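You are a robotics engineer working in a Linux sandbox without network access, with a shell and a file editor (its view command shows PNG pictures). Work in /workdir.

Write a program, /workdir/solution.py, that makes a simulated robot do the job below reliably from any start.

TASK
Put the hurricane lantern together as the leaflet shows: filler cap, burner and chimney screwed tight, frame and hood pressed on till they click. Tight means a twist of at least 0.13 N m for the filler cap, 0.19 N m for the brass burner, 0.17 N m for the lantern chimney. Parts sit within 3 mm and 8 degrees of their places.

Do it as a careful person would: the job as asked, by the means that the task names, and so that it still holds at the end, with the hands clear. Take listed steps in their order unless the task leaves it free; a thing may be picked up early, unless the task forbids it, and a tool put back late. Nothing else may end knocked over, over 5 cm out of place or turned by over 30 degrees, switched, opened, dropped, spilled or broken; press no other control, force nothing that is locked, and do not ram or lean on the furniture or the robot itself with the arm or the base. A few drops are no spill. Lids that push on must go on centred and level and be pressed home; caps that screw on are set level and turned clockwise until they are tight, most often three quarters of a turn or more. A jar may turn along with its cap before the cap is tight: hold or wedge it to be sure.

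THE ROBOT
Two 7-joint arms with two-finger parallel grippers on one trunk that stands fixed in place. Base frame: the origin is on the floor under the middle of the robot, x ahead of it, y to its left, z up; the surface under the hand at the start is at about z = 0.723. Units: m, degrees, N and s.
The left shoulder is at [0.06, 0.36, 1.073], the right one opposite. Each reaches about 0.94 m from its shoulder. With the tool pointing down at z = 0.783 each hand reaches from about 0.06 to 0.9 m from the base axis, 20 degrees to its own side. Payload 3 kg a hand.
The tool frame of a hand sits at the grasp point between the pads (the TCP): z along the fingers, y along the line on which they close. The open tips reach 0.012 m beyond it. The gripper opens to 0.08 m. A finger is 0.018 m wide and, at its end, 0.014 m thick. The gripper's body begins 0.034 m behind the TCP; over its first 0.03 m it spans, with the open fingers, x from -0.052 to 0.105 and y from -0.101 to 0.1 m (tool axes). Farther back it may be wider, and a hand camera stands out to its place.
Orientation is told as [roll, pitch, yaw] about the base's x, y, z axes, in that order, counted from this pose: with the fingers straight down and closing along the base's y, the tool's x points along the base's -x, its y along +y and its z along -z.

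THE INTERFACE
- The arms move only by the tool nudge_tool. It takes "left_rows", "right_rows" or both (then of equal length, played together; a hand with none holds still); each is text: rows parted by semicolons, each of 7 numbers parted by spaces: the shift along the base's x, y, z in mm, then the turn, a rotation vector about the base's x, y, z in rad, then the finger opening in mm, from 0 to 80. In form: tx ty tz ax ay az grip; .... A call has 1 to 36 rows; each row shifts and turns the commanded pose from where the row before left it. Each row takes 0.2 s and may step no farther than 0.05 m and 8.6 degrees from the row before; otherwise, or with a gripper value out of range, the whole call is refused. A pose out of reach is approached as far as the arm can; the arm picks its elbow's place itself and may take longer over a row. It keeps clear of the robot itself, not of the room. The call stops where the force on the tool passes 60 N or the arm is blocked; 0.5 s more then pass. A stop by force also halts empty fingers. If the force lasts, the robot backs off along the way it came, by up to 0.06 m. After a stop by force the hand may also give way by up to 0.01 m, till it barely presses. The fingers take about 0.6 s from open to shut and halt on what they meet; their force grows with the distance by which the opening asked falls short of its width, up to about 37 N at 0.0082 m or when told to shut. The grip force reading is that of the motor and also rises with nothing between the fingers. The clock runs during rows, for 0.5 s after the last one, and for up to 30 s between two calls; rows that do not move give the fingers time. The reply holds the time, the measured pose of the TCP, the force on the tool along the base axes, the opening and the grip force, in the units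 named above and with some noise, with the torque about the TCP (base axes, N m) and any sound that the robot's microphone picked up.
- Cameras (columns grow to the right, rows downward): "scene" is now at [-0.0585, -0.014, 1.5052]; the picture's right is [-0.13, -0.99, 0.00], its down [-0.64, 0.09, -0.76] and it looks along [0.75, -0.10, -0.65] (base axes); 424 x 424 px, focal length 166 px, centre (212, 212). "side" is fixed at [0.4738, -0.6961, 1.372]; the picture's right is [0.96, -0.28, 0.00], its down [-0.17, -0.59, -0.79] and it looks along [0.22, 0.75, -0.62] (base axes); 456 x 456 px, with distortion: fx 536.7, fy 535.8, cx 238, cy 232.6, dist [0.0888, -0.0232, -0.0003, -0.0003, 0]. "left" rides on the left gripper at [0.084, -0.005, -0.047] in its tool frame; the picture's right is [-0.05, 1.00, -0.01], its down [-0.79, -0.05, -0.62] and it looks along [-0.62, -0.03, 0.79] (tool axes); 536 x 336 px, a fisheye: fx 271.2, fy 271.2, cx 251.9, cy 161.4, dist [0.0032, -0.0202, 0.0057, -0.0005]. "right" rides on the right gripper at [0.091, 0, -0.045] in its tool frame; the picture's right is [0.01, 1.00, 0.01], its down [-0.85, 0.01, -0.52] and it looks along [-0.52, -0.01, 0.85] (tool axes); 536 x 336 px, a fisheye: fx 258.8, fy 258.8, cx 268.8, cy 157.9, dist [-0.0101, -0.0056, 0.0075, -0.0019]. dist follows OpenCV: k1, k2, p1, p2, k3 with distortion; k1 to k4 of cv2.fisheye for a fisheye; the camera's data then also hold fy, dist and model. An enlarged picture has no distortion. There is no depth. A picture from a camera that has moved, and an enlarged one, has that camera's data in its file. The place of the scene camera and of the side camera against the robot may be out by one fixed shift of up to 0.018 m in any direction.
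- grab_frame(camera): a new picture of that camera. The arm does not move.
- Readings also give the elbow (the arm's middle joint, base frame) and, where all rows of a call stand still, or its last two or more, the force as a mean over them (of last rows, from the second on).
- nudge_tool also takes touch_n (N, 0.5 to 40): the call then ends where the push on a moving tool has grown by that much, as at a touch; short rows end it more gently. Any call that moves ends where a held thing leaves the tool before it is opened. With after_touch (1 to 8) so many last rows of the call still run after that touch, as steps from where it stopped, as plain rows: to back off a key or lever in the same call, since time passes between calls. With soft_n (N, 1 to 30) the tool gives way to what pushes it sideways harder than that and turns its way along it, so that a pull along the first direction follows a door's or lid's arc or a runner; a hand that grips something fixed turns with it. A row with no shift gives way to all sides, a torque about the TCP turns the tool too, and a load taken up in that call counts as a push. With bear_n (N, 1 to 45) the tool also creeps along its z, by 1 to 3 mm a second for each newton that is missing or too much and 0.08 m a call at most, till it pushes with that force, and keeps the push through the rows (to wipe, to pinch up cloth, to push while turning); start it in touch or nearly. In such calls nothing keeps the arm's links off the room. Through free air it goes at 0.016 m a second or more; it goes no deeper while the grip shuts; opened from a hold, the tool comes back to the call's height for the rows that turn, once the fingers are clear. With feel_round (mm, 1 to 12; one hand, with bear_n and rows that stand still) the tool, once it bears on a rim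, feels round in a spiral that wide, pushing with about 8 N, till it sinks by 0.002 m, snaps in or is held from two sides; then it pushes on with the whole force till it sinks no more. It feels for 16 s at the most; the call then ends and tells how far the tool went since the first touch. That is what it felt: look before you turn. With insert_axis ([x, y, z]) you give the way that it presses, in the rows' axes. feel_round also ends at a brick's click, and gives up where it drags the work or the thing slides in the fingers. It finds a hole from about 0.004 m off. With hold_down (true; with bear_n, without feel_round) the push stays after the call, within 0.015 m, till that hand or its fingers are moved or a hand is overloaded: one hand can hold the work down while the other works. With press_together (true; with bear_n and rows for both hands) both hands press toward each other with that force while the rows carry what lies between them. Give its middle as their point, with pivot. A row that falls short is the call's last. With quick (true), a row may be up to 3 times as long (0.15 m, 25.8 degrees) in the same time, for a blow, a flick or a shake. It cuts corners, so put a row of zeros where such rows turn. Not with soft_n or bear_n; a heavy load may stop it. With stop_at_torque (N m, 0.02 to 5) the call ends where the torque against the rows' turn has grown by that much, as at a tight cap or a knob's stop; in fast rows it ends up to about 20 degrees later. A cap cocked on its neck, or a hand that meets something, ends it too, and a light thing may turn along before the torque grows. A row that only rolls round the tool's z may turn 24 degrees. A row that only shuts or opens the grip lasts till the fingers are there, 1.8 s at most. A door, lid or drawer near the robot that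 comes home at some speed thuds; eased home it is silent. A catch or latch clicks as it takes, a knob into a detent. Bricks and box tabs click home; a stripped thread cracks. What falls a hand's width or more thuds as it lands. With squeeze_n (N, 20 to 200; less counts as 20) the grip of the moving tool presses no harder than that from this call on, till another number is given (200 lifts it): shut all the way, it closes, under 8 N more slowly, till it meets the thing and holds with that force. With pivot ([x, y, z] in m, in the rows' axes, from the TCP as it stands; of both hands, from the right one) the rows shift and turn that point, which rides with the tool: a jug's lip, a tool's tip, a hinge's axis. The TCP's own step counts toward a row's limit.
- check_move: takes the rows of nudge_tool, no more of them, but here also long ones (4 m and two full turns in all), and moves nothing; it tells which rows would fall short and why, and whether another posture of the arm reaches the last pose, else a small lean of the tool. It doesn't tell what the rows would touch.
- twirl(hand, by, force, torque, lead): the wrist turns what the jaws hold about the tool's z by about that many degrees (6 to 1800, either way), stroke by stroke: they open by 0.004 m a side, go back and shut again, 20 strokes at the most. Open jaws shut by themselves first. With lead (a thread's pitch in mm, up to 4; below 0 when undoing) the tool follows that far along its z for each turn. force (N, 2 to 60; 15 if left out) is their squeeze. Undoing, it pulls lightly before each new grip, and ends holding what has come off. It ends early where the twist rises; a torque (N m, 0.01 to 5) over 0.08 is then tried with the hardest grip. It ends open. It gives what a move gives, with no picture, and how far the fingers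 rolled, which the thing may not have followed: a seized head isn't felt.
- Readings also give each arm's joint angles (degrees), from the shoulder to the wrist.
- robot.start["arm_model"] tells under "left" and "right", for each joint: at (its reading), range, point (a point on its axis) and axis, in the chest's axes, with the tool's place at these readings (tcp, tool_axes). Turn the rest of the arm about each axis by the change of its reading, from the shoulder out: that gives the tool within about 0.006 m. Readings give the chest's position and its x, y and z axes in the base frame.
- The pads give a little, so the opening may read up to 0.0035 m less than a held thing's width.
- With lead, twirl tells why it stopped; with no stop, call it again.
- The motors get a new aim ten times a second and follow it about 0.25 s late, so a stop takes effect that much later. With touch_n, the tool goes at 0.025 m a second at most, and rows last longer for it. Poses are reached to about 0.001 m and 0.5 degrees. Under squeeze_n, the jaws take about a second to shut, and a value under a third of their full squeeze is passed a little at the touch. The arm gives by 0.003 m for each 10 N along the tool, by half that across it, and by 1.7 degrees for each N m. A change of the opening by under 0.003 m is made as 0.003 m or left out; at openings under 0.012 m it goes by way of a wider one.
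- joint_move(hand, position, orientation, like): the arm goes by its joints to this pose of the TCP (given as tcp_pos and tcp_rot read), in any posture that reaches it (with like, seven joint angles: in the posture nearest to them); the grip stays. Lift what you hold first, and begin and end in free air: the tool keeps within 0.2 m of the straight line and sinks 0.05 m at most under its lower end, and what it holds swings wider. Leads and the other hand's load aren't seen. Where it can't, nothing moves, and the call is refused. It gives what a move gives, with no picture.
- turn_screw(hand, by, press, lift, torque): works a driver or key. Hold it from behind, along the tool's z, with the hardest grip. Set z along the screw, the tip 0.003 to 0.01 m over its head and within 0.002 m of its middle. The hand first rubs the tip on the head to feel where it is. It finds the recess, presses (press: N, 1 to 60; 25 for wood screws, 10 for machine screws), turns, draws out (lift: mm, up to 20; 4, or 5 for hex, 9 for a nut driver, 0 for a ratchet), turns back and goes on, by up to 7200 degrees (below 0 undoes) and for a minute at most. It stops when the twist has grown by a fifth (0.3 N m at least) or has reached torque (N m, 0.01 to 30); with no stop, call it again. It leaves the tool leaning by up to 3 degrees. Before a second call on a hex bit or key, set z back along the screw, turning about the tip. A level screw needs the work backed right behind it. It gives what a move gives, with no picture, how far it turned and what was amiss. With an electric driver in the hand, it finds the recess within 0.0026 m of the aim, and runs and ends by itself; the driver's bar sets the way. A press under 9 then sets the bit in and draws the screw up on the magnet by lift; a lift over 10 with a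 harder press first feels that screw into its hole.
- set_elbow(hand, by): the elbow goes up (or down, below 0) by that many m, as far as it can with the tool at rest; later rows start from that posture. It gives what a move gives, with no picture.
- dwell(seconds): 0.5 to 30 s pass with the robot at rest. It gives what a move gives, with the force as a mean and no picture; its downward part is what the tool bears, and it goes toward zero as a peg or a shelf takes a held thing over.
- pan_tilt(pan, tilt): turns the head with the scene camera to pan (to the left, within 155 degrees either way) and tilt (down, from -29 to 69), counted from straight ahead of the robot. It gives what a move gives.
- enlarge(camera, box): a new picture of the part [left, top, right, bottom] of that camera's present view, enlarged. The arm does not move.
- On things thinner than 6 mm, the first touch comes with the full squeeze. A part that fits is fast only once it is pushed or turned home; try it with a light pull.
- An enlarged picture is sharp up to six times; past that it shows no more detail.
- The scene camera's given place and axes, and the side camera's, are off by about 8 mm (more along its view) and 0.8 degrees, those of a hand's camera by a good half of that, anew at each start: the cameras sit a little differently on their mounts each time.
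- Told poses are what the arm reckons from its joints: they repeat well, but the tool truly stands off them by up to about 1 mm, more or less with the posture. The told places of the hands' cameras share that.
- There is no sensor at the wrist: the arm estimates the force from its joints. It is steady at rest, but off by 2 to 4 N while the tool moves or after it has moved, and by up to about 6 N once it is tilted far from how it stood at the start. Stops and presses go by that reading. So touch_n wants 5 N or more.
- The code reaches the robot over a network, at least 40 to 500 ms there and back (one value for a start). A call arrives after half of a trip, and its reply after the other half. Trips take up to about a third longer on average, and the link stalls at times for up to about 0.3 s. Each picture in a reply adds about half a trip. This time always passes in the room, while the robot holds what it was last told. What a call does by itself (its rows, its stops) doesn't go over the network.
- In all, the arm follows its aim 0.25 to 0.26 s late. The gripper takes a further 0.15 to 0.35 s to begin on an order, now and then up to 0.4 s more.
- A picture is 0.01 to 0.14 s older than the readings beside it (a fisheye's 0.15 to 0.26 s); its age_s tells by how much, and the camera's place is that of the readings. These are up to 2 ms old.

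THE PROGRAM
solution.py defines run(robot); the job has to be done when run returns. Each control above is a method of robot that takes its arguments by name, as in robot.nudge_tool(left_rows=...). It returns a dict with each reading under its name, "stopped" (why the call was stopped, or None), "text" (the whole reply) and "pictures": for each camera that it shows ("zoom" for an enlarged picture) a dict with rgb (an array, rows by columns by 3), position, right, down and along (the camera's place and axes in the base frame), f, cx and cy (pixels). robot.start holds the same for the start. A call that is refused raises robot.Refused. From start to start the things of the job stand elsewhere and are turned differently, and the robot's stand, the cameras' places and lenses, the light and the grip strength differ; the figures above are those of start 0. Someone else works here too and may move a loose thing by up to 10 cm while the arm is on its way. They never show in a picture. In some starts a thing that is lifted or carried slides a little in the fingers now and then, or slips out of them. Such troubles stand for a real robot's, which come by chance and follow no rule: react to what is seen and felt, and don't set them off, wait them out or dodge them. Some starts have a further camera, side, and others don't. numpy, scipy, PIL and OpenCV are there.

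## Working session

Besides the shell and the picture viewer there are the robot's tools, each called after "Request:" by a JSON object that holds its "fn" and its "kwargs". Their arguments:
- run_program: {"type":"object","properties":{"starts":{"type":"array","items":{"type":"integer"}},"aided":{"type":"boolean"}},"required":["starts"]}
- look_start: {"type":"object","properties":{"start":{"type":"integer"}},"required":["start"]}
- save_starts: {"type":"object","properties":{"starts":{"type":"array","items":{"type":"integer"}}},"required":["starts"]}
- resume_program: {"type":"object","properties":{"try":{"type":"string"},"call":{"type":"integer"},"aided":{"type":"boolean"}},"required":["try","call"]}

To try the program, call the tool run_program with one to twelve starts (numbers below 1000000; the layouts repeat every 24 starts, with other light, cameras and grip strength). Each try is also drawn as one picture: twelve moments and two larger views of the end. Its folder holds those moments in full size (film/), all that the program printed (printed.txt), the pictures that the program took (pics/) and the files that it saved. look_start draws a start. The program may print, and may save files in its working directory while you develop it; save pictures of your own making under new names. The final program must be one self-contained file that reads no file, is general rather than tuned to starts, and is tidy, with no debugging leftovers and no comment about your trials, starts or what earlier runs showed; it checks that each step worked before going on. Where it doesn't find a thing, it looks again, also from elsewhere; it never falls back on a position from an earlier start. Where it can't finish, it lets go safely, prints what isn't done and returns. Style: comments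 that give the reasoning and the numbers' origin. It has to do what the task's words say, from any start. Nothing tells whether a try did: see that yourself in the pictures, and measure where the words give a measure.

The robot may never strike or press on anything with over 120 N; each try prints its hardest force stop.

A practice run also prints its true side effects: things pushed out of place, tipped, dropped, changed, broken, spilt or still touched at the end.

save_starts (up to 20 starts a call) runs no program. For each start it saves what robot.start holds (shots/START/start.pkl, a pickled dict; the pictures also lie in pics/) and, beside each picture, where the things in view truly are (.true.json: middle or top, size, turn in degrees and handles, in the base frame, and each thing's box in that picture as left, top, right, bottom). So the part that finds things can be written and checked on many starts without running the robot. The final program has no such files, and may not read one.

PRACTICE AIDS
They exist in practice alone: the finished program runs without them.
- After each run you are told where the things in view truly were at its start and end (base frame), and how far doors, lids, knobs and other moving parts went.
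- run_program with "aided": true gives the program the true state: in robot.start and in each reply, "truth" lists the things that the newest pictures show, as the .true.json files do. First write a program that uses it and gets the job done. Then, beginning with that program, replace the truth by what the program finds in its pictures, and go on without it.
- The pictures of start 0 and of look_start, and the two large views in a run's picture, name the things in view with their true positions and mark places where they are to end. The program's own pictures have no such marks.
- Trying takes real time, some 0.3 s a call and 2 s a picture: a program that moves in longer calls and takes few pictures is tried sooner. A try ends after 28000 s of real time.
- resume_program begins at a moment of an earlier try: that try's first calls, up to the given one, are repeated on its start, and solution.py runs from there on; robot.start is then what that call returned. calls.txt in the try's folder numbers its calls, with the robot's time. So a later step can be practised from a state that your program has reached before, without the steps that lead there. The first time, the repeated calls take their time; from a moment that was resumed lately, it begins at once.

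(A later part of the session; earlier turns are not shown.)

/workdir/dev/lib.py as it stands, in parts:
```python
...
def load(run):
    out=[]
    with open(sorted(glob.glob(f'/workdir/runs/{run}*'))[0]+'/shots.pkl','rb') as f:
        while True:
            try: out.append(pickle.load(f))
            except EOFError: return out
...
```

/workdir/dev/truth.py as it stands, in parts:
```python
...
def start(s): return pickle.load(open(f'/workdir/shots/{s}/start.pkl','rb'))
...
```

```bash
cd /workdir && cat src/d_vision.py; cat dev/dbg.py; cat dev/lib.py; cat dev/ed.py; cat dev/lg.sh dev/brief.sh dev/res.sh
```

```text
# --------------------------------------------------------------------------------------
# Pictures, and the fit of a shape to the edges in them.
# --------------------------------------------------------------------------------------

DIRECTIONS = 8  # the coarse search sorts edges into so many directions
# A fit's steps: how far (mm) an edge of the picture may lie from the shape's and still pull at it.
NARROW = (2.0, 1.2, 0.7, 0.4, 0.25)
WIDE = (4.0, 3.0, *NARROW)
FIXED = 1e-4  # the spread of something that a fit is not to change
COLOURS = ("blue", "brass", "plain")


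def ramp(value, low, high):
    return np.clip((value - low) / (high - low), 0, 1)


def chroma(rgb):
    """How much bluer than red, and than green, whatever the brightness."""
    level = np.log(rgb.astype(np.float32) + 15)
    return level[..., 2:] - level[..., :2]


def edge_strength(across, whole, grain):
    """From 0 to 1, for a slope that stands out of the grain and lies mostly across a line."""
    clear = across ** 2 / (across ** 2 + (2.5 * grain) ** 2)
    bold = 0.6 + 0.4 * across / (across + 0.05)
    return clear * bold * np.square(np.square(np.square(across / (whole + 1e-6))))


class Mount:
    """A camera's own errors: the shift (mm) and turn (mrad) against its told place, and its tint."""

    def __init__(self):
        self.error = np.zeros(6)
        self.tint = np.zeros(2)

    def correct(self, told):
        return told @ Pose(self.error[:3], rot(self.error[3:] / 1000))


class View:
    """An enlarged picture, which is a plain pinhole view. The blockers stand in its way."""

    def __init__(self, picture, mount, blockers=()):
        self.rgb, self.mount, self.blockers = picture["rgb"], mount, blockers
        self.told = camera_pose(picture)
        self.f = picture["f"]
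        self.centre = np.array([picture["cx"], picture["cy"]]) - 0.5
        # In the logarithm an edge is as strong in the hand's shadow as in the light.
        level = cv2.GaussianBlur(np.log(self.rgb.astype(np.float32) + 25), (0, 0), 1.0)
        self.slope_x = cv2.Sobel(level, -1, 1, 0, scale=1 / 8)
        self.slope_y = cv2.Sobel(level, -1, 0, 1, scale=1 / 8)
        self.grain = max(0.002, float(np.median(np.sqrt((self.slope_x ** 2 + self.slope_y ** 2).sum(2)))))
        self.clue_maps = {}

    @property
    def camera(self):
        return self.mount.correct(self.told)

    def project(self, points):
        q = self.camera.local(points)
        return self.centre + self.f * q[..., :2] / np.maximum(q[..., 2:], 1.0)

    def zoom(self, point):
        """Pixels to a mm at this point."""
        return self.f / max(self.camera.local(point)[2], 30.0)

    def shows(self, points):
        """Which points are inside the picture and not behind a blocker."""
        uv = self.project(points)
        seen = ((uv > 3) & (uv < np.array(self.rgb.shape[1::-1]) - 4)).all(-1)
        eye = self.camera.p
        for blocker in self.blockers if seen.any() else ():
            seen[seen] = ~blocker.hides(points[seen], eye)
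        return seen

    def past(self, *blockers):
        """The same view, with more things in its way."""
        view = copy.copy(self)
        view.blockers = [*self.blockers, *blockers]
        return view

    def erase(self, thing, faces=True):
        """Wipes out a thing that has been found, or its edges alone, so that it is not taken for another."""
        mask = np.zeros(self.rgb.shape[:2], np.uint8)
        if faces:
            for body in thing.shape.bodies:
                outline = cv2.convexHull(np.int32(self.project(thing.pose(body.surface(4.0)))))
                cv2.fillConvexPoly(mask, outline, 1)
        else:
            edges = Shape(thing.shape.bodies).edges(thing.pose.local(self.camera.p), 0.7)[0]
            cv2.polylines(mask, np.int32(self.project(thing.pose(edges)))[:, None], True, 1)
        mask = cv2.dilate(mask, np.ones((7, 7))) > 0
        self.slope_x[mask] = self.slope_y[mask] = 0
        for maps in self.clue_maps.values():
            maps[:, mask[::2, ::2]] = maps[:, mask[::2, ::2]] > 0

    def edges_across(self, uv, normals, reach):
        """Offsets (px) and strengths of the edges that cross each normal squarely."""
        steps = np.arange(-reach - 1, reach + 2, dtype=np.float32)
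        at = (uv[:, None] + steps[:, None] * normals[:, None]).astype(np.float32)
        sx = cv2.remap(self.slope_x, at, None, cv2.INTER_LINEAR)
        sy = cv2.remap(self.slope_y, at, None, cv2.INTER_LINEAR)
        nx, ny = normals.astype(np.float32).T[:, :, None, None]
        across = np.sqrt(((sx * nx + sy * ny) ** 2).sum(2))
        whole = np.sqrt((sx ** 2 + sy ** 2).sum(2))[:, 1:-1]
        low, mid, high = across[:, :-2], across[:, 1:-1], across[:, 2:]
        peak = (mid >= low) & (mid > high)
        offsets = steps[1:-1] + peak * 0.5 * (high - low) / np.maximum(2 * mid - low - high, 1e-9)
        return offsets, peak * edge_strength(mid, whole, self.grain)

    def colours(self, rgb):
        """How well pixels agree with each of COLOURS. Against the table, the enamel's blue
        stands 0.25 to 0.6 over its green and the brass's 0.2 to 0.9 under it, unless it glares."""
        over_red, over_green = np.moveaxis(chroma(rgb) - self.mount.tint, -1, 0)
        blue = ramp(over_green, 0.1, 0.25) * ramp(over_red, 0.2, 0.45)
        brass = np.maximum(ramp(-over_green, 0.12, 0.35), ramp(rgb[..., :2].min(-1).astype(float), 215, 245))
        return [blue, brass, ramp(np.hypot(over_red, over_green), 0.5, 0.25)]

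    def clues(self, slack):
        """Half-size maps of each edge direction and each colour within slack (px) of a pixel.
        They hold 0 where the picture tells nothing, else 1 to 255."""
        size = 2 * max(1, round(slack / 2)) + 1
        if size not in self.clue_maps:
            rgb, sx, sy = (cv2.resize(layer, None, fx=0.5, fy=0.5, interpolation=cv2.INTER_AREA)
                           for layer in (self.rgb, self.slope_x, self.slope_y))
            xx, xy, yy = (sx * sx).sum(2), (sx * sy).sum(2), (sy * sy).sum(2)
            disc = cv2.getStructuringElement(cv2.MORPH_ELLIPSE, (size, size))
            layers = []
            for turn in np.pi * np.arange(DIRECTIONS, dtype=np.float32) / DIRECTIONS:
                across = np.sqrt(abs(xx * np.sin(turn) ** 2 - xy * np.sin(2 * turn) + yy * np.cos(turn) ** 2))
                near = cv2.dilate(edge_strength(across, np.sqrt(xx + yy), self.grain), disc)
                layers.append(near - 0.7 * cv2.blur(near, (7 * size, 7 * size)))  # in clutter anything matches
            blue, brass, plain = self.colours(rgb)
            brass *= ramp(cv2.blur(brass, (15 * size, 15 * size)), 0.55, 0.35)  # no brass part is 60 mm wide
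            layers += [cv2.dilate(layer, disc) for layer in (blue, brass, plain)]
            v, u = 8 * np.indices(xx[::4, ::4].shape) + 3.5
            rays = np.dstack([u - self.centre[0], v - self.centre[1], np.full(u.shape, self.f)])
            told = cv2.resize(np.uint8(self.shows(self.camera(300 * unit(rays)))), xx.shape[::-1])
            told[[0, -1]] = told[:, [0, -1]] = 0
            self.clue_maps[size] = ((1 + 254 * np.clip(layers, 0, 1)) * told).astype(np.uint8)
        return self.clue_maps[size]

    def tally(self, spots, offsets, layers, slack):
        """With a pattern of clues set on each spot: how many are borne out, and how many in view."""
        maps = self.clues(slack * self.zoom(spots.mean(0)))
        camera = self.camera
        q, t = camera.local(spots).astype(np.float32), (offsets @ camera.R).astype(np.float32)
        factor = np.float32(self.f / 2) / np.maximum(q[:, 2:] + t[:, 2], 1)
        u, v = (np.clip((q[:, k, None] + t[:, k]) * factor + np.float32(self.centre[k] / 2 + 0.25),
                        0, maps.shape[2 - k] - 1).astype(np.int32) for k in (0, 1))
        found = maps.take((np.int32(layers) * maps.shape[1] + v) * maps.shape[2] + u)
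        return np.array([found.sum(1) / 255, np.count_nonzero(found, 1)])

    def tally_edges(self, shape, spots, R, slack):
        pose = Pose(spots.mean(0), R)
        points, tangents = shape.edges(pose.local(self.camera.p), shape.extent / 7)
        du, dv = (self.project(pose(points + tangents)) - self.project(pose(points))).T
        return self.tally(spots, points @ R.T, np.rint(np.arctan2(dv, du) / np.pi * DIRECTIONS) % DIRECTIONS, slack)


def camera_pose(picture):
    axes = np.c_[picture["right"], picture["down"], picture["along"]]
    return Pose(1000 * np.asarray(picture["position"]), rot(rotvec(axes)))


class Match:
    """The edge points of a shape in one view, with the picture's edges near each."""

    def __init__(self, view, shape, pose, scale, reach):
        self.view = view
        points, tangents = shape.edges(pose.local(view.camera.p) / scale, max(0.7, shape.extent / 35))
        world = pose(scale * points)
        uv = view.project(world)
        run = view.project(world + tangents @ pose.R.T) - uv
        self.zoom = view.zoom(pose(scale * shape.middle))
        keep = view.shows(world) & (np.linalg.norm(run, axis=1) > 0.2 * self.zoom)
        self.points, self.uv = points[keep], uv[keep]
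        self.normals = unit(run[keep, ::-1] * [1, -1])
        if keep.any():
            self.offsets, self.strengths = view.edges_across(self.uv, self.normals, int(reach * self.zoom) + 3)

    def misses(self, pose, scale, blur, aside=0):
        """For each point: how far off its likely edge it is (px), and how sure that edge is."""
        now = ((self.view.project(pose(scale * self.points)) - self.uv) * self.normals).sum(1)
        miss = now[:, None] + aside * self.zoom - self.offsets
        weight = self.strengths * np.exp(-0.5 * (miss / max(blur * self.zoom, 0.8)) ** 2)
        total = weight.sum(1) + 1e-9
        return (weight * miss).sum(1) / total, total / (total + 0.15), weight.max(1)


class Fit:
    """A shape's pose, with the share of its edges that the pictures bear out, and how many
    edge points that is beyond the 0.3 that chance gives."""

    def __init__(self, pose, scale, borne_out):
        self.pose, self.scale = pose, scale
        self.support, self.evidence = float(np.mean(borne_out)), float(np.sum(borne_out - 0.3))


def fit(shape, views, guess, blurs=NARROW, shift=10.0, tilt=10.0,
        scale_spread=FIXED ** 2, mount=None, anchors=()):
    """Pulls the shape's edges onto those of the pictures, ever more choosily (blurs, in mm).
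    shift, tilt and scale_spread tell how far the first guess may be off. With a mount, that
    camera's seat is solved for too, helped by anchors: (view, shape, known pose)."""
    pose, scale = guess, 1.0
    # The mount's spreads are the stated ones for a hand camera: 4 to 5 mm and 0.45 degrees.
    spread = np.r_[np.ones(3) * shift, np.radians([tilt, tilt, FIXED if shape.is_round else 20.0]),
                   scale_spread, np.array([3, 3, 5, 8, 8, 8]) * (1.0 if mount else FIXED)]
    for blur in blurs:
        matches = [Match(view, shape, pose, scale, 2.5 * blur) for view in views]
        matches = [match for match in matches if len(match.points)]
        if not matches:
            return Fit(pose, scale, np.zeros(1))
        fixed = [(Match(*anchor, 1.0, 2.5 * blur), anchor[2], 1.0) for anchor in anchors]
        for _ in range(5):
            middle = pose(scale * shape.middle)
            drift = np.r_[middle - guess(shape.middle), rotvec(guess.R.T @ pose.R),
                          scale - 1, mount.error if mount else np.zeros(6)]
            normal, right = np.diag(spread ** -2.0), -drift / spread ** 2
            for match, place, size in [(match, pose, scale) for match in matches] + fixed:
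                view, camera = match.view, match.view.camera
                miss, weight, _ = match.misses(place, size, blur)
                arm = match.points - shape.middle
                q = camera.local(place(size * match.points))
                by_q = view.f / q[:, 2:] * np.c_[match.normals, -(match.normals * q[:, :2]).sum(1) / q[:, 2]]
                by_world = by_q @ camera.R.T * (place is pose)
                by_own = by_world @ pose.R
                by_mount = np.c_[-by_q, np.cross(by_q, q) / 1000] * (view.mount is mount)
                slopes = np.c_[by_world, scale * np.cross(arm, by_own), (arm * by_own).sum(1), by_mount]
                # Neighbouring points err together, so each counts as good to 2 blurs + 0.5 mm only.
                weight = weight / ((2 * blur + 0.5) * match.zoom) ** 2
                normal += slopes.T @ (slopes * weight[:, None])
                right -= slopes.T @ (weight * miss)
            step = 1.5 * np.linalg.solve(normal, right)  # soft matches understate the miss
            scale += step[6]
            R = pose.R @ rot(step[3:6])
            pose = Pose(middle + step[:3] - R @ (scale * shape.middle), R)
            if mount:
                mount.error = mount.error + step[7:]
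    return Fit(pose, scale, np.concatenate([match.misses(pose, scale, max(blur, 0.4))[2] for match in matches]))


def likeness(shape, views, pose):
    """A stricter support, to tell a shape from a chance match. Clutter bears out the shape's edges just as
    well a few mm aside, and any straight edge bears out those of one direction."""
    matches = [match for view in views for match in [Match(view, shape, pose, 1.0, 7)] if len(match.points)]
    if not matches:
        return 0.0
    on, *off = (np.concatenate([match.misses(pose, 1.0, 0.5, aside)[2] for match in matches])
                for aside in (0, -6, -4.5, 4.5, 6))
    gain = on - 0.8 * np.mean(off, 0)
    weights = (np.vstack([match.normals for match in matches]) @ unit([(1, 0), (1, 1), (0, 1), (-1, 1)]).T) ** 4
    worst = np.min(gain @ weights / (weights.sum(0) + 80))  # a single view proves little
    return np.sqrt(max(gain.mean(), 0) * max(worst, 0))


def likeliest(shape, views, guesses, blur=1.5):
    """The guess with the most edge points near edges of the pictures, beyond the 0.3 that chance gives."""
    def evidence(pose):
        matches = [Match(view, shape, pose, 1.0, 2 * blur) for view in views]
        return sum((match.misses(pose, 1.0, blur)[2] - 0.3).sum() for match in matches if len(match.points))
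    return max(guesses, key=evidence)


def orientations(shape, tilts):
    """All ways round at these tilts, with steps of about 12 mm at the shape's ends."""
    turns = []
    for tilt in tilts:
        sweep = shape.extent * (abs(np.sin(np.radians(tilt))) if shape.is_round else 1)
        count = int(np.clip(2 * np.pi * sweep / 12, 14, 30)) if sweep > 1 else 1
        turns += [about(Z, 360 * k / count) @ about(X, tilt) for k in range(count)]
    return turns


def grid(xs, ys, zs):
    return np.stack(np.meshgrid(xs, ys, zs, indexing="ij"), -1).reshape(-1, 3).astype(float)


def search(shape, views, floor, turns, slack=2.5, count=6, relief=None):
    """Rests the shape on every point of the floor, or on the relief there, in every turn, and returns the
    likeliest poses. Its outline is worked out once for each patch of 90 mm, and only where its colour shows."""
    layer = DIRECTIONS + COLOURS.index(shape.colour)
    patches = np.unique(floor[:, :2] // 90 @ [1, 1000], return_inverse=True)[1]
    found = []
    for patch in np.unique(patches):
        ground = floor[patches == patch]
        probes = ground[::23, None] + shape.swatch
        seeing = [view for view in views if view.shows(probes).mean() > 0.1]
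        if sum(view.tally(ground, shape.swatch, layer, slack)[0].max() for view in seeing) < 3:
            continue
        for R in turns:
            spots = ground + shape.rest(R)
            if relief:  # which is a little too full, so a lower place is tried as well
                lifts = relief.depths(spots[:, None] + shape.cloud[::len(shape.cloud) // 150] @ R.T)[0].max(1)
                spots = np.vstack([spots + np.outer(lifts - lower, Z) for lower in (0, 5)])
            hits, tried = sum(view.tally(spots, shape.swatch @ R.T, layer, slack) for view in seeing)
            colour = hits / (tried + 1)
            spots, colour = spots[colour > 0.55], colour[colour > 0.55]
            if len(spots):
                hits, tried = sum(view.tally_edges(shape, spots, R, slack) for view in seeing)
                score = colour * hits / (tried + 30)  # a few edge points prove little
                found.append((score.max(), Pose(spots[score.argmax()], R)))
    best = []
    for _, pose in sorted(found, key=lambda entry: -entry[0]):
        rivals = sum(np.linalg.norm(other(shape.middle) - pose(shape.middle)) < shape.extent for other in best)
        if rivals < min(3, len(turns)) and len(best) < count:
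            best.append(pose)
    return best
import pickle, time, sys, traceback, io, base64, zlib
np.set_printoptions(precision=2,suppress=True,linewidth=200)
NAMES={'tank':'lantern tank','cap':'filler cap','burner':'brass burner','wick':'wick holder','cone':'burner cone','plate':'globe plate','globe':'glass globe','guard':'wire guard','frame':'lantern frame','chimney':'lantern chimney','hood':'lantern hood'}
TRUTH={}; SPENT={}; LOG=open('log.txt','w'); NCALL=[0]; JOB=[None]; T0=time.time(); RESUME=None; STOP_AFTER=None
def log(*a): print(*a,file=LOG,flush=True)
def tstr(*ns): return ' | '.join(f"T:{n} {[round(v*1000) for v in t['centre']]} y{t['yaw']:.0f} t{t['tilt']} z{[round(v*1000) for v in t['foot_top_z']]}" for n in ns for t in [TRUTH.get(NAMES[n])] if t)
def who(k=2):
    o=[]; f=sys._getframe(k)
    while f:
        n=f.f_code.co_name
        if n[0] not in '_<' and n not in('call','play','move','shift','fit_lantern','follow_lantern'): o.append(n)
        f=f.f_back
    return o
_call=Link.call
def _dcall(self,name,**k):
    if not TRUTH: TRUTH.update({t['name']:t for t in self.robot.start.get('truth',[])})
    NCALL[0]+=1
    t0=time.time(); r=_call(self,name,**k); t0=time.time()-t0; SPENT[name]=SPENT.get(name,0)+t0
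    TRUTH.update({t['name']:t for t in r.get('truth',[])})
    if name not in('enlarge','grab_frame'):
        extra=[l for l in r['text'].split('\n') if not re.match(r'(t:|stops so far|hardest press|left_|right_|chest|head pan|left joints|right joints)',l)]
        hs=[k['hand']] if 'hand' in k else [h for h in('left','right') if h+'_rows' in k]
        o={a:b for a,b in k.items() if not a.endswith('rows') and a!='hand'}
        s=' '.join(f"{h[0]} {np.array(r[h+'_tcp_pos'])*1000} {np.array(r[h+'_tcp_rot'])} F{np.array(r[h+'_wrist_force'])} Mz{r[h+'_wrist_torque'][2]} w{1000*r[h+'_gripper_width']:.1f}" for h in hs if h+'_tcp_pos' in r)
        with open('joints.pkl','ab') as f: [pickle.dump((NCALL[0],who()[0],h,r[h+'_tcp_pos'],r[h+'_tcp_rot'],r[h+'_joint angles']),f) for h in hs if h+'_tcp_pos' in r]
        log(f"  #{NCALL[0]} {who()[0]} t{r.get('t'):.0f}/{t0:.1f}",o or '',re.sub(r'\s+',' ',s),extra or '')
    elif 'heard' in r['text']: log('  heard in picture',re.findall('heard.*',r['text']))
    return r
Link.call=_dcall
_look=Arm.look; _vinit=View.__init__
def _dvinit(self,picture,*a):
    _vinit(self,picture,*a); self.picture=picture; self.n=NCALL[0]
View.__init__=_dvinit
def _dlook(self,point,radius,*a,**k):
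    v=_look(self,point,radius,*a,**k)
    z=dict(v.picture); z['png']=cv2.imencode('.png',z.pop('rgb'))[1]; j=JOB[0]
    z.update(tag='/'.join(who()[:3]),part=j.loose[0].name if j.loose else '',cam=self.name,call=NCALL[0],tool=(self.pose.p,self.pose.R),width=self.width,mount=self.mount.error.copy(),
             boxes=[(b.pose.p,b.pose.R,b.low,b.high) for b in v.blockers],truth={n:TRUTH.get(m) for n,m in NAMES.items()},point=point)
    with open('shots.pkl','ab') as f: pickle.dump(z,f)
    return v
Arm.look=_dlook
_fit=fit
def _dfit(shape,views,guess,*a,**k):
    F=_fit(shape,views,guess,*a,**k); w=who(); j=JOB[0]
    if w[0]=='find_parts': return F
    n=next((p.name for p in [j.lantern,*j.loose] if p.shape is shape),'?'); t=TRUTH.get(NAMES.get(n)); e=''
    if t: e='err%s t%d'%(np.round(np.r_[F.pose(shape.middle*(n!='tank'))[:2],F.pose(shape.cloud)[:,2].min()]-1000*np.r_[t['centre'][:2],t['foot_top_z'][0]],1),t['tilt'])
    log(' fit',w[0],n,np.round(F.pose.p,1),'d',np.round(F.pose.p-guess.p,1),'tilt %.1f'%F.pose.tilt,'' if shape.is_round else 'yaw %.1f'%heading(F.pose.R[:,0]),'sup %.2f'%F.support,e)
    with open('fits.pkl','ab') as f:
        pts=[]
        for v in views:
            P,_=shape.edges(F.pose.local(v.camera.p)/F.scale,max(1,shape.extent/20)); W=F.pose(P*F.scale); pts.append((v.n,np.float32(v.project(W[v.shows(W)]))))
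        pickle.dump(dict(call=NCALL[0],who=w[0],name=n,pts=pts,sup=F.support,pose=(F.pose.p,F.pose.R),guess=(guess.p,guess.R)),f)
    return F
fit=_dfit
def trace(cls,name,show=lambda j,r,*a:''):
    f=getattr(cls,name)
    def _g(self,*a,**k):
        log('>>',name,*[p.name for p in a if hasattr(p,'name')],'(%.0fs)'%(time.time()-T0))
        try: r=f(self,*a,**k)
        except Trouble as e: log('!! TROUBLE',name,e,tstr(*[p.name for p in a if isinstance(p,Part)])); raise
        s=show(self,r,*a)
        if s: log('<<',name,s)
        return r
    setattr(cls,name,_g)
def _perr(p):
    t=TRUTH.get(NAMES[p.name])
    return '%s %s'%(p.name,'none' if not p.pose else '?' if not t else '%.0f t%.0f/%d'%(np.linalg.norm(p.middle-1000*np.array(t['centre'])),p.pose.tilt,t['tilt']))
trace(Job,'find_parts',lambda j,r,*a:' | '.join(map(_perr,j.loose)))
trace(Job,'calibrate',lambda j,r,arm:'%s %.4f'%(arm.mount.error,r))
trace(Job,'choose_spot',lambda j,r:str(r.p))
def _plan(r): return 'x lean 0 cost 999' if not r.arm else '%s lean %.0f cost %.1f w%.0f %s'%(r.arm.name,angle_between(r.grasp.axis,-Z)*np.sign(-r.grasp.R[2,0]+1e-9),r.cost,r.grip.width,'ASIDE %s tilt %.0f'%(r.goal.p.round(),r.goal.tilt) if r.aside else '')
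_pick=Job.pick
def _dpick(self,part,plan): log('<< plan',_plan(plan),'from tilt %.0f'%part.pose.tilt,tstr(part.name)); return _pick(self,part,plan)
Job.pick=_dpick
for _n in('locate','pick','insert','screw','press_home','let_go','survey','set_down','clear_away','shove'): trace(Job,_n)
trace(Job,'inspect',lambda j,r,p,*a:'%s high %s off %s tilt %.1f %s'%(p.name,r,np.round((p.pose or Pose()).p-(j.lantern.pose@p.seat).p,1),(p.pose or Pose()).tilt,tstr('tank',p.name)))
def checkpoint(name,job):
    G=globals(); robot=job.link.robot
    class P(pickle.Pickler):
        def persistent_id(s,o):
            if o is robot: return 'robot'
            if o is job.link.readings: return 'readings'
            if isinstance(o,type) and G.get(o.__name__) is o: return o.__name__
        def reducer_override(s,o): return (Shape,(o.bodies,o.is_round,o.riders)) if isinstance(o,Shape) else NotImplemented
    with open(f'ck_{name}.pkl','wb') as f: P(f).dump((NCALL[0],TRUTH,job))
    log('CHECKPOINT',name,'call',NCALL[0])
def restore(robot):
    class U(pickle.Unpickler):
        def persistent_load(s,i): return robot if i=='robot' else robot.start if i=='readings' else globals()[i]
    NCALL[0],t,state=U(io.BytesIO(zlib.decompress(base64.b85decode(RESUME)))).load(); TRUTH.update(t); return state
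class Halt(Exception): pass
_persist=Job.persist
def _dpersist(self,name):
    self.link.call('dwell',seconds=.5); checkpoint(name,self); _persist(self,name)
    if name==STOP_AFTER: raise Halt
Job.persist=_dpersist
_run=run; _jinit=Job.__init__
def _djinit(self,robot):
    JOB[0]=self
    if RESUME:
        self.__dict__.update(restore(robot).__dict__)
        fresh={p.name:p for p in make_parts(self.lantern.shape.radius/SHAPES['tank'].radius if len(self.loose)>2 else self.loose[0].shape.radius/SHAPES[self.loose[0].name].radius if self.loose else 1)}
        for p in [self.lantern,*self.loose]:
            for k,v in fresh[p.name].__dict__.items():
                if k not in p.__dict__ or (p is not self.lantern and k not in('pose','handled','mistaken')): setattr(p,k,v)
        self.__dict__.setdefault('placed',[]); self.mishaps=collections.Counter()
    else: _jinit(self,robot)
Job.__init__=_djinit
def run(robot):
    if not RESUME:
        z=robot.start['pictures']['scene']; q=camera_pose(z).local([1010,50,850]); u,v=z['f']*q[:2]/q[2]+[z['cx'],z['cy']]; NCALL[0]+=1
        try: cv2.imwrite('leaflet.png',robot.enlarge(camera='scene',box=[int(u-36),int(v-36),int(u+36),int(v+36)])['pictures']['zoom']['rgb'][...,::-1])
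        except Exception as e: log('leaflet',e)
    try: _run(robot)
    except Halt: pass
    except Exception: log(traceback.format_exc()); print(traceback.format_exc()[-600:])
    log('END %.0fs'%(time.time()-T0),{k:round(v) for k,v in SPENT.items()}); print('calls',NCALL[0],'%.0fs'%(time.time()-T0))
import glob,sys,pickle,time
sys.path.insert(0,'/workdir/dev')
for _f in sorted(glob.glob('/workdir/src/[a-y]_*.py')): exec(compile(open(_f).read(),_f,'exec'))
from mont import mont
np.set_printoptions(precision=2,suppress=True,linewidth=170)
def overlay(view,shape,pose,col=(255,0,0),im=None,k=1,sp=None):
    if im is None: im=cv2.resize((255*(view.rgb/255)**.75).astype('uint8'),None,fx=k,fy=k,interpolation=cv2.INTER_CUBIC)
    P,_=shape.edges(pose.local(view.camera.p),sp or max(.8,shape.extent/25)); W=pose(P); W=W[view.shows(W)]
    for u,v in (view.project(W)+.5)*k-.5: cv2.circle(im,(int(round(u*8)),int(round(v*8))),6,col,-1,cv2.LINE_AA,3)
    return im
def load(run):
    out=[]
    with open(sorted(glob.glob(f'/workdir/runs/{run}*'))[0]+'/shots.pkl','rb') as f:
        while True:
            try: out.append(pickle.load(f))
            except EOFError: return out
def mkview(s,mount=None):
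    if mount is None: mount=Mount(); mount.error=s['mount'].copy()
    v=View(dict(s,rgb=cv2.imdecode(s['png'],1)),mount,[Box(Pose(p,R),a,b) for p,R,a,b in s['boxes']]); v.s=s; return v
def ckpt(run,name):
    import io,types
    d=sorted(glob.glob(f'/workdir/runs/{run}*'))[0]; n=int(d.split('start')[-1])%24
    robot=types.SimpleNamespace(start=pickle.load(open(f'/workdir/shots/{n}/start.pkl','rb')))
    class U(pickle.Unpickler):
        def persistent_load(s,i): return robot if i=='robot' else robot.start if i=='readings' else globals()[i]
    return U(open(f'{d}/ck_{name}.pkl','rb')).load()[2]
def sub(f,a,b):
    import glob
    f=glob.glob(f'/workdir/src/{f}_*.py')[0] if len(f)==1 else f
    s=open(f).read(); assert s.count(a)==1,(f,a,s.count(a)); open(f,'w').write(s.replace(a,b))
def between(f,a,b,new):
    import glob
    f=glob.glob(f'/workdir/src/{f}_*.py')[0] if len(f)==1 else f
    s=open(f).read(); assert s.count(a)==1,(f,a,s.count(a)); i=s.index(a); j=s.index(b,i+1) if b else len(s); open(f,'w').write(s[:i]+new+s[j:])
#!/bin/bash
cd /workdir; d=$(ls -d runs/$1* | head -1)
sed -e "s/; the commanded pose now lies on the row's line, as far along as the tool got//; s/the force on the tool changed by as much as was asked/TOUCH/; s/the torque grew by the amount asked; the commanded pose is now the measured one/TORQUE/; s/  */ /g; s/'//g; s/\[ /[/g; s/ \]/]/g; s/stopped in //; s/ (left hand)//; s/ (right hand)//; s/{touch_n: .} //; s/{squeeze_n: 200} //; s/{stop_at_torque: [0-9.]*} //" $d/log.txt
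#!/bin/bash
for d in /workdir/runs/$1*; do b=$(basename $d); echo "== $b $(/workdir/dev/sum.sh $b | sed -e 's/ off \[[^]]*\] tilt [0-2]\.[0-9]//g; s/ home//; s/#[0-9]* press[_home]*\[heard: snap[^]]*\]/snap/; s/END.*//; s/ found\[\]//g' | grep -v "^\w* #[0-9]*: [lr]-\?[0-9]*v\?\( snap\)\?\([.T]*TT\)\? *$" | grep . | cut -c1-${2:-420})"; done
#!/bin/bash
# res.sh RUN NAME : append checkpoint to solution.py
cd /workdir; d=$(ls -d runs/$1* | head -1)
python3 -c "
import base64,zlib
print('RESUME=%r'%base64.b85encode(zlib.compress(open('$d/ck_$2.pkl','rb').read())))" >> solution.py
echo $d; grep "CHECKPOINT $2 " $d/log.txt; wc -c solution.py
```

```bash
cd /workdir && dev/lg.sh 037_start86 | awk '/>> screw cap/{f=1} f' | grep -v "^ fit.*?" | cut -c1-170 | head -90
```

```text
>> screw cap (196s)
 #83 travel t163/1.8 l [721.2 79.6 800.9] [0. 0.1 58.1] F[-1.5 0.8 0.5] Mz0.21 w32.3 
 #84 screw t166/2.0 l [721.1 79.9 775.4] [0. 0.1 58.1] F[-0.7 0.3 0.1] Mz0.25 w22.4 
 #85 press t167/2.5 l [721. 79.9 775.1] [-0.5 0. 58.1] F[-1.6 0.4 15.9] Mz0.25 w22.4 
 #86 press t168/2.0 l [721.1 79.9 775.] [-0.5 0.1 58.1] F[-3.2 1.2 19.4] Mz0.24 w22.4 
 #87 roll t171/4.1 l [721.1 79.8 774.9] [-0.5 -0.1 50.4] F[1.3 1.2 19.1] Mz0.29 w22.4 
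 #88 roll t174/6.1 {stop_at_torque: np.float64(0.19)} l [721. 78.8 774.5] [0.2 -0.7 -47.9] F[1.3 -2.7 16.6] Mz0.38 w22.4 
 #89 ease t176/3.1 l [721.3 78.6 774.] [0.2 -0.6 -47.9] F[-0.1 0. 0.6] Mz0.37 w32.3 
 fit follow_swing tank [764. 83.2 720.5] d [0.6 -0.4 0.] tilt 0.0 yaw -84.7 sup 0.62 err[1. 0.2 -0.5] t0
 #91 screw t180/2.1 l [721.1 79.3 775.1] [-0.2 0.1 58.4] F[-0.8 0.4 0.2] Mz0.28 w22.1 
 #92 press t181/2.6 l [721. 79.3 774.6] [-0.6 0. 58.4] F[-0.8 0.3 15.8] Mz0.27 w21.8 
 #93 press t182/2.2 l [721. 79.3 774.6] [-0.6 0. 58.4] F[-2.5 1. 19.7] Mz0.27 w21.8 
 #94 roll t185/4.5 l [721.3 79.3 774.2] [-0.7 -0.3 50.2] F[0.5 0.9 17.4] Mz0.21 w21.8 
 #95 roll t189/8.9 l [721.5 78.5 773.5] [0.1 -0.9 -47.8] F[1.8 -1.2 16.2] Mz0.2 w21.8 
 #96 ease t191/3.7 l [721.5 78.7 772.6] [0.1 -0.7 -47.7] F[0.3 1.5 0.1] Mz0.18 w32.7 
 fit follow_swing tank [764.7 82.8 720.5] d [0.7 -0.4 0.] tilt 0.0 yaw -84.7 sup 0.61 err[1.7 -0.2 -0.5] t0
 #98 screw t194/2.7 l [722.1 78.4 773.8] [-0.1 0. 58.2] F[-0.6 0.5 -0.1] Mz0.32 w21.8 
 #99 press t196/3.2 l [722.1 78.5 773.7] [-0.4 0. 58.2] F[0.2 0.1 15.] Mz0.33 w21.8 
 #100 press t197/2.4 l [722. 78.5 773.7] [-0.5 0. 58.2] F[1.5 0.1 17.8] Mz0.32 w21.8 
 #101 roll t199/4.2 l [722. 78.5 773.6] [-0.5 0. 50.3] F[1.5 -0.4 17.4] Mz0.38 w21.8 
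 #102 roll t202/7.2 {stop_at_torque: np.float64(0.18)} l [722. 78.4 772.9] [0.2 -0.8 -47.7] F[1.6 -2. 17.7] Mz0.27 w21.5 
 #103 ease t204/3.5 l [721.9 78.1 771.9] [0.1 -0.7 -47.7] F[0. 0.7 -0.1] Mz0.36 w32.7 
 fit follow_swing tank [765.4 82.3 720.5] d [0.7 -0.5 0.] tilt 0.0 yaw -84.4 sup 0.61 err[1.4 -0.7 -0.5] t0
 #105 screw t208/2.8 l [722.9 77.9 773.4] [-0.1 0. 58.7] F[-0.3 1.6 0.3] Mz0.12 w22.4 
 #106 press t210/3.1 l [722.8 78. 773.3] [-0.6 -0.1 58.7] F[-0.2 1.6 15.8] Mz0.13 w22.4 
 #107 press t211/2.4 l [722.8 78. 773.3] [-0.7 -0.1 58.7] F[1.2 1.4 18.6] Mz0.12 w22.4 
 #108 roll t213/5.0 l [722.8 78. 773.1] [-0.6 -0.1 50.7] F[0.9 0. 18.1] Mz0.21 w22.4 
 #109 roll t216/6.4 {stop_at_torque: np.float64(0.16499999999999998)} l [722.3 77.8 772.7] [0. -0.5 -16.9] F[-2.1 0.4 0.] Mz0.36 w22.4 [row 9: TORQUE]
 #110 ease t217/2.4 l [722.6 77.9 772.3] [0. -0.5 -16.9] F[-1.4 0.7 -0.1] Mz0.37 w32.3 
 fit follow_swing tank [765.3 82.9 720.5] d [-0.1 0.6 0.] tilt 0.0 yaw -84.2 sup 0.61 err[1.3 0.9 -0.5] t0
 #112 screw t220/2.7 l [723.8 78.6 773.2] [0.3 0. 58.7] F[0.5 0. 1.1] Mz0.25 w21.8 
 #113 press t222/3.9 l [723.5 78.8 773.] [-0.4 0. 58.6] F[0.7 0.3 16.1] Mz0.26 w21.8 
 #114 press t223/3.0 l [723.5 78.8 773.] [-0.5 -0.1 58.6] F[1.9 0.3 19.] Mz0.26 w21.8 
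 #115 roll t225/5.5 l [723.7 78.6 772.9] [-0.5 -0.1 50.5] F[0.7 1.1 20.3] Mz0.35 w21.8 
 #116 roll t229/10.8 {stop_at_torque: np.float64(0.16)} l [723.3 76.4 772.3] [0.3 -0.8 -47.2] F[1.3 -2.2 19.] Mz0.25 w21.5 
 #117 ease t231/5.4 l [723.9 76.4 772.] [0.2 -0.6 -47.2] F[-0.6 1.1 0.2] Mz0.27 w32.7 
 fit follow_swing tank [766.2 82.2 720.5] d [0.9 -0.7 0.] tilt 0.0 yaw -83.9 sup 0.61 err[1.2 0.2 -0.5] t0
 #119 screw t234/3.4 l [724.5 78. 772.5] [-0.1 0. 59.] F[-0.8 0. -0.1] Mz0.16 w22.4 
 #120 press t236/3.7 l [724.4 78. 772.3] [-0.5 0. 59.] F[-1. 0. 15.] Mz0.16 w22.4 
 #121 press t237/2.7 l [724.4 78. 772.3] [-0.6 0. 59.] F[0.3 0.1 17.8] Mz0.15 w22.4 
 #122 roll t240/6.8 l [724.5 77.9 772.2] [-0.6 -0.1 50.9] F[1.8 1. 17.] Mz0.21 w22.4 
 #123 roll t242/6.2 {stop_at_torque: np.float64(0.185)} l [724.3 76.6 771.9] [-0.3 -0.7 14.8] F[-1.7 0.6 1.8] Mz0.24 w22.4 [row 6: TORQUE]
 #124 ease t244/3.5 l [724.9 76.8 771.] [-0.3 -0.7 14.7] F[-0.1 0. 0.] Mz0.24 w32.3 
 fit follow_swing tank [766.6 82.3 720.5] d [0.4 0.2 0.] tilt 0.0 yaw -82.3 sup 0.58 err[0.6 0.3 -0.5] t0
 #126 screw t247/2.8 l [724.8 77.2 772.1] [0. 0.2 60.8] F[-0.1 -1. 0.6] Mz0.26 w22.4 
 #127 press t249/3.6 l [724.7 77.2 772.1] [-0.3 0.2 60.8] F[-0.6 -0.8 17.5] Mz0.26 w22.4 
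 #128 roll t251/4.3 l [724.9 77.2 772.] [-0.4 0.1 52.8] F[-1.6 0.2 16.6] Mz0.26 w22.4 
 #129 roll t253/7.0 {stop_at_torque: np.float64(0.21)} l [724.5 76. 771.4] [0.1 -0.8 -22.1] F[-1.1 0. 0.9] Mz0.24 w22.4 [row 10: TORQUE]
 #130 ease t255/3.2 l [724.6 76. 771.4] [0.1 -0.9 -22.1] F[0.1 -0.4 -1.] Mz0.2 w32.3 
 fit follow_swing tank [766.1 85.4 720.5] d [-0.1 0.9 0.] tilt 0.0 yaw -79.4 sup 0.59 err[1.1 0.4 -0.5] t0
 #132 screw t258/3.3 l [724.3 77.8 771.7] [0. 0.1 63.3] F[-1. -0.6 -0.9] Mz0.21 w22.1 
 #133 press t260/3.9 l [724.3 77.9 771.5] [-0.5 0.1 63.1] F[-1.4 0. 14.2] Mz0.13 w22.1 
 #134 press t261/2.9 l [724.3 77.9 771.5] [-0.6 0.1 63.1] F[-0.2 -0.2 16.9] Mz0.11 w22.1 
 #135 roll t263/5.5 l [723.7 77.1 771.5] [-0.7 0. 55.7] F[0.2 -2.1 18.1] Mz0.24 w21.5 
 #136 roll t264/2.2 {stop_at_torque: np.float64(0.195)} l [723.6 77.2 771.6] [-0.7 0. 49.7] F[-1. 0.7 -0.6] Mz0.4 w21.5 [row 3: TORQUE]
 #137 ease t266/2.5 l [723.6 77.2 771.6] [-0.7 0. 49.7] F[-0.7 0.3 -0.6] Mz0.37 w32.3 
 fit follow_swing tank [765.9 85.8 720.5] d [-0.2 0.3 0.] tilt 0.0 yaw -77.3 sup 0.60 err[0.9 0.8 -0.5] t0
 #139 screw t268/1.8 l [724.4 76.1 771.7] [0.1 0. 65.7] F[-0.5 -0.2 0.3] Mz0.3 w22.4 
 #140 press t270/3.1 l [724.4 76.2 771.6] [-0.3 0. 65.6] F[-0.4 -0.4 15.6] Mz0.25 w22.4 
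 #141 press t271/2.3 l [724.4 76.2 771.6] [-0.4 0. 65.6] F[0.7 -0.2 18.5] Mz0.24 w22.4 
 #142 roll t273/4.4 l [724. 75.3 771.3] [-0.5 0.1 57.6] F[-2.7 0.9 18.8] Mz0.23 w21.8 
 #143 roll t274/2.9 l [723.7 74.9 771.4] [-0.4 -0.1 50.3] F[-0.5 0.9 -0.8] Mz0.19 w21.5 [row 3: TORQUE]
 #144 ease t276/3.1 l [723.7 75. 771.4] [-0.4 -0.1 50.3] F[0.2 0.6 -0.9] Mz0.16 w32.3 
 fit follow_swing tank [766.3 85.4 720.5] d [0.4 -0.4 -0.] tilt 0.0 yaw -76.7 sup 0.59 err[0.3 0.4 -0.5] t0
 #146 screw t278/2.4 l [725.6 76.3 772.] [0.1 0.2 66.3] F[-0.5 0.3 0.4] Mz0.23 w22.4 
 #147 press t280/3.7 l [725.2 76.4 771.7] [-0.5 0.2 66.2] F[0.1 1.7 15.7] Mz0.14 w22.4 
 #148 press t281/2.7 l [725.2 76.4 771.7] [-0.6 0.2 66.2] F[1.3 0.1 18.3] Mz0.14 w22.4 
 #149 roll t284/5.7 l [724.7 75.3 771.4] [-0.6 0. 58.3] F[-2.8 -1.3 18.6] Mz0.27 w21.8 
 #150 roll t285/3.2 {stop_at_torque: np.float64(0.19)} l [725. 74.9 771.4] [-0.9 -0.2 48.7] F[-2.2 -0.3 0.4] Mz0.16 w21.5 [row 3: TORQUE]
 #151 ease t286/3.4 l [725. 75.5 771.2] [-0.9 -0.2 48.6] F[-2.3 0.6 0.5] Mz0.21 w32.3 
 fit follow_swing tank [767.8 84.7 720.5] d [1.5 -0.7 0.] tilt 0.0 yaw -77.7 sup 0.58 err[0.8 0.7 -0.5] t0
 #153 screw t289/2.2 l [726. 75.8 771.7] [0.2 -0.1 65.2] F[-0.1 -0.2 -0.9] Mz0.22 w22.4 
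 #154 press t290/3.1 l [726. 75.9 771.6] [-0.2 -0.1 65.1] F[0.7 -0.4 14.4] Mz0.15 w22.4 
 #155 press t292/2.8 l [726. 75.9 771.5] [-0.3 -0.1 65.] F[-1.4 0.5 18.1] Mz0.14 w22.4 
 #156 roll t294/4.8 l [725.8 75.5 771.4] [-0.3 0.1 56.9] F[-0.3 1.1 18.1] Mz0.27 w21.8 
 #157 roll t295/3.0 {stop_at_torque: np.float64(0.185)} l [726. 76.3 771.6] [-0.2 0. 40.4] F[-2. 0.1 1.5] Mz0.2 w21.5 [row 3: TORQUE]
 #158 ease t297/3.2 l [727.1 76.3 771.4] [-0.2 -0.1 40.4] F[-0.6 -0.5 0.6] Mz0.22 w32.3 
 fit follow_swing tank [772.5 78.2 720.5] d [3.8 0.2 0.] tilt 0.0 yaw -81.3 sup 0.58 err[0.5 0.2 -0.5] t0
 #160 screw t299/1.6 l [726.6 76.3 796.2] [-0.2 -0.1 40.4] F[0.1 0.5 -2.3] Mz0.07 w32.3 
 #161 travel t303/2.7 l [772.6 87.3 871.2] [0.3 -0.1 -46.4] F[-0.8 -0.2 -1.9] Mz0.31 w79.9 
 #163 travel t306/1.9 l [767. 83.2 870.5] [0. -0.3 3.5] F[-0.9 -0.5 0.3] Mz0.46 w79.9 
 fit measure_lantern tank [771.7 78.5 719.9] d [0.3 -0.2 -0.4] tilt 0.0 yaw -82.2 sup 0.65 err[0.7 0.5 -1.1] t0
 #165 travel t311/2.4 l [730.1 72.3 796.5] [-0.2 -0.1 60.9] F[-2.3 0.6 1.] Mz0.16 w32.3 
 #166 screw t314/2.8 l [729.8 72.4 771.] [-0.2 -0.1 60.9] F[-1.6 -2.5 1.8] Mz0.26 w22.4 
 #167 press t315/3.2 l [729.8 72.5 769.2] [-0.6 0. 60.6] F[1.6 -2.4 16.8] Mz0.2 w22.4 
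 #168 roll t318/4.9 l [729.5 72.6 766.7] [-0.4 0.1 52.8] F[3.3 -1. 11.5] Mz0.18 w22.1 
 #169 ease t320/4.4 l [730.1 72.3 766.7] [-0.3 0.1 52.8] F[0.3 0.1 0.] Mz0.15 w33.0 
 fit follow_swing tank [773.3 78.5 719.9] d [1.7 -0.1 0.] tilt 0.0 yaw -81.4 sup 0.52 err[1.3 0.5 -1.1] t0
 #171 screw t322/2.2 l [730. 72.1 791.2] [-0.3 0.1 52.8] F[-0.1 -0.7 -1.5] Mz0.44 w33.0 
 #172 travel t326/2.5 l [773.8 87.1 870.6] [0.2 0. -46.5] F[-0.7 0.2 -0.9] Mz0.11 w79.5 
```

```bash
cd /workdir && python3 - <<'E'
import pickle,numpy as np
s=pickle.load(open('shots/0/start.pkl','rb'))
for h in('left','right'): print(h,s['arm_model'][h]['range'])
E
cat dev/hops.sh; dev/hops.sh 036 037 | cut -c1-220
```

```text
left [[-164.0, 164.0], [-99.0, 99.0], [-164.0, 164.0], [6.0, 174.0], [-164.0, 164.0], [-33.0, 179.0], [-209.0, 119.0]]
right [[-164.0, 164.0], [-99.0, 99.0], [-164.0, 164.0], [6.0, 174.0], [-164.0, 164.0], [-33.0, 179.0], [-209.0, 119.0]]
#!/bin/bash
for p in "$@"; do for r in /workdir/runs/$p*; do /workdir/dev/lg.sh $(basename $r); done; done | python3 -c "
import sys,re,collections
D=collections.defaultdict(list);cur=None
for l in sys.stdin:
    if l.startswith('>> insert'): cur=l.split()[2]; D[cur].append(0)
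    elif re.match(r' #\d+ lower',l): D[cur][-1]+=.5
for k,v in D.items(): v=[int(x) for x in v if x]; print(k,len(v),'first go',v.count(1),sorted(x for x in v if x>1))"
cap 20 first go 20 []
burner 19 first go 15 [3, 3, 3, 3]
wick 18 first go 17 [3]
cone 18 first go 18 []
plate 18 first go 18 []
globe 18 first go 15 [2, 3, 15]
guard 17 first go 17 []
frame 18 first go 14 [2, 11, 14, 15]
chimney 17 first go 15 [3, 3]
hood 17 first go 17 []
```

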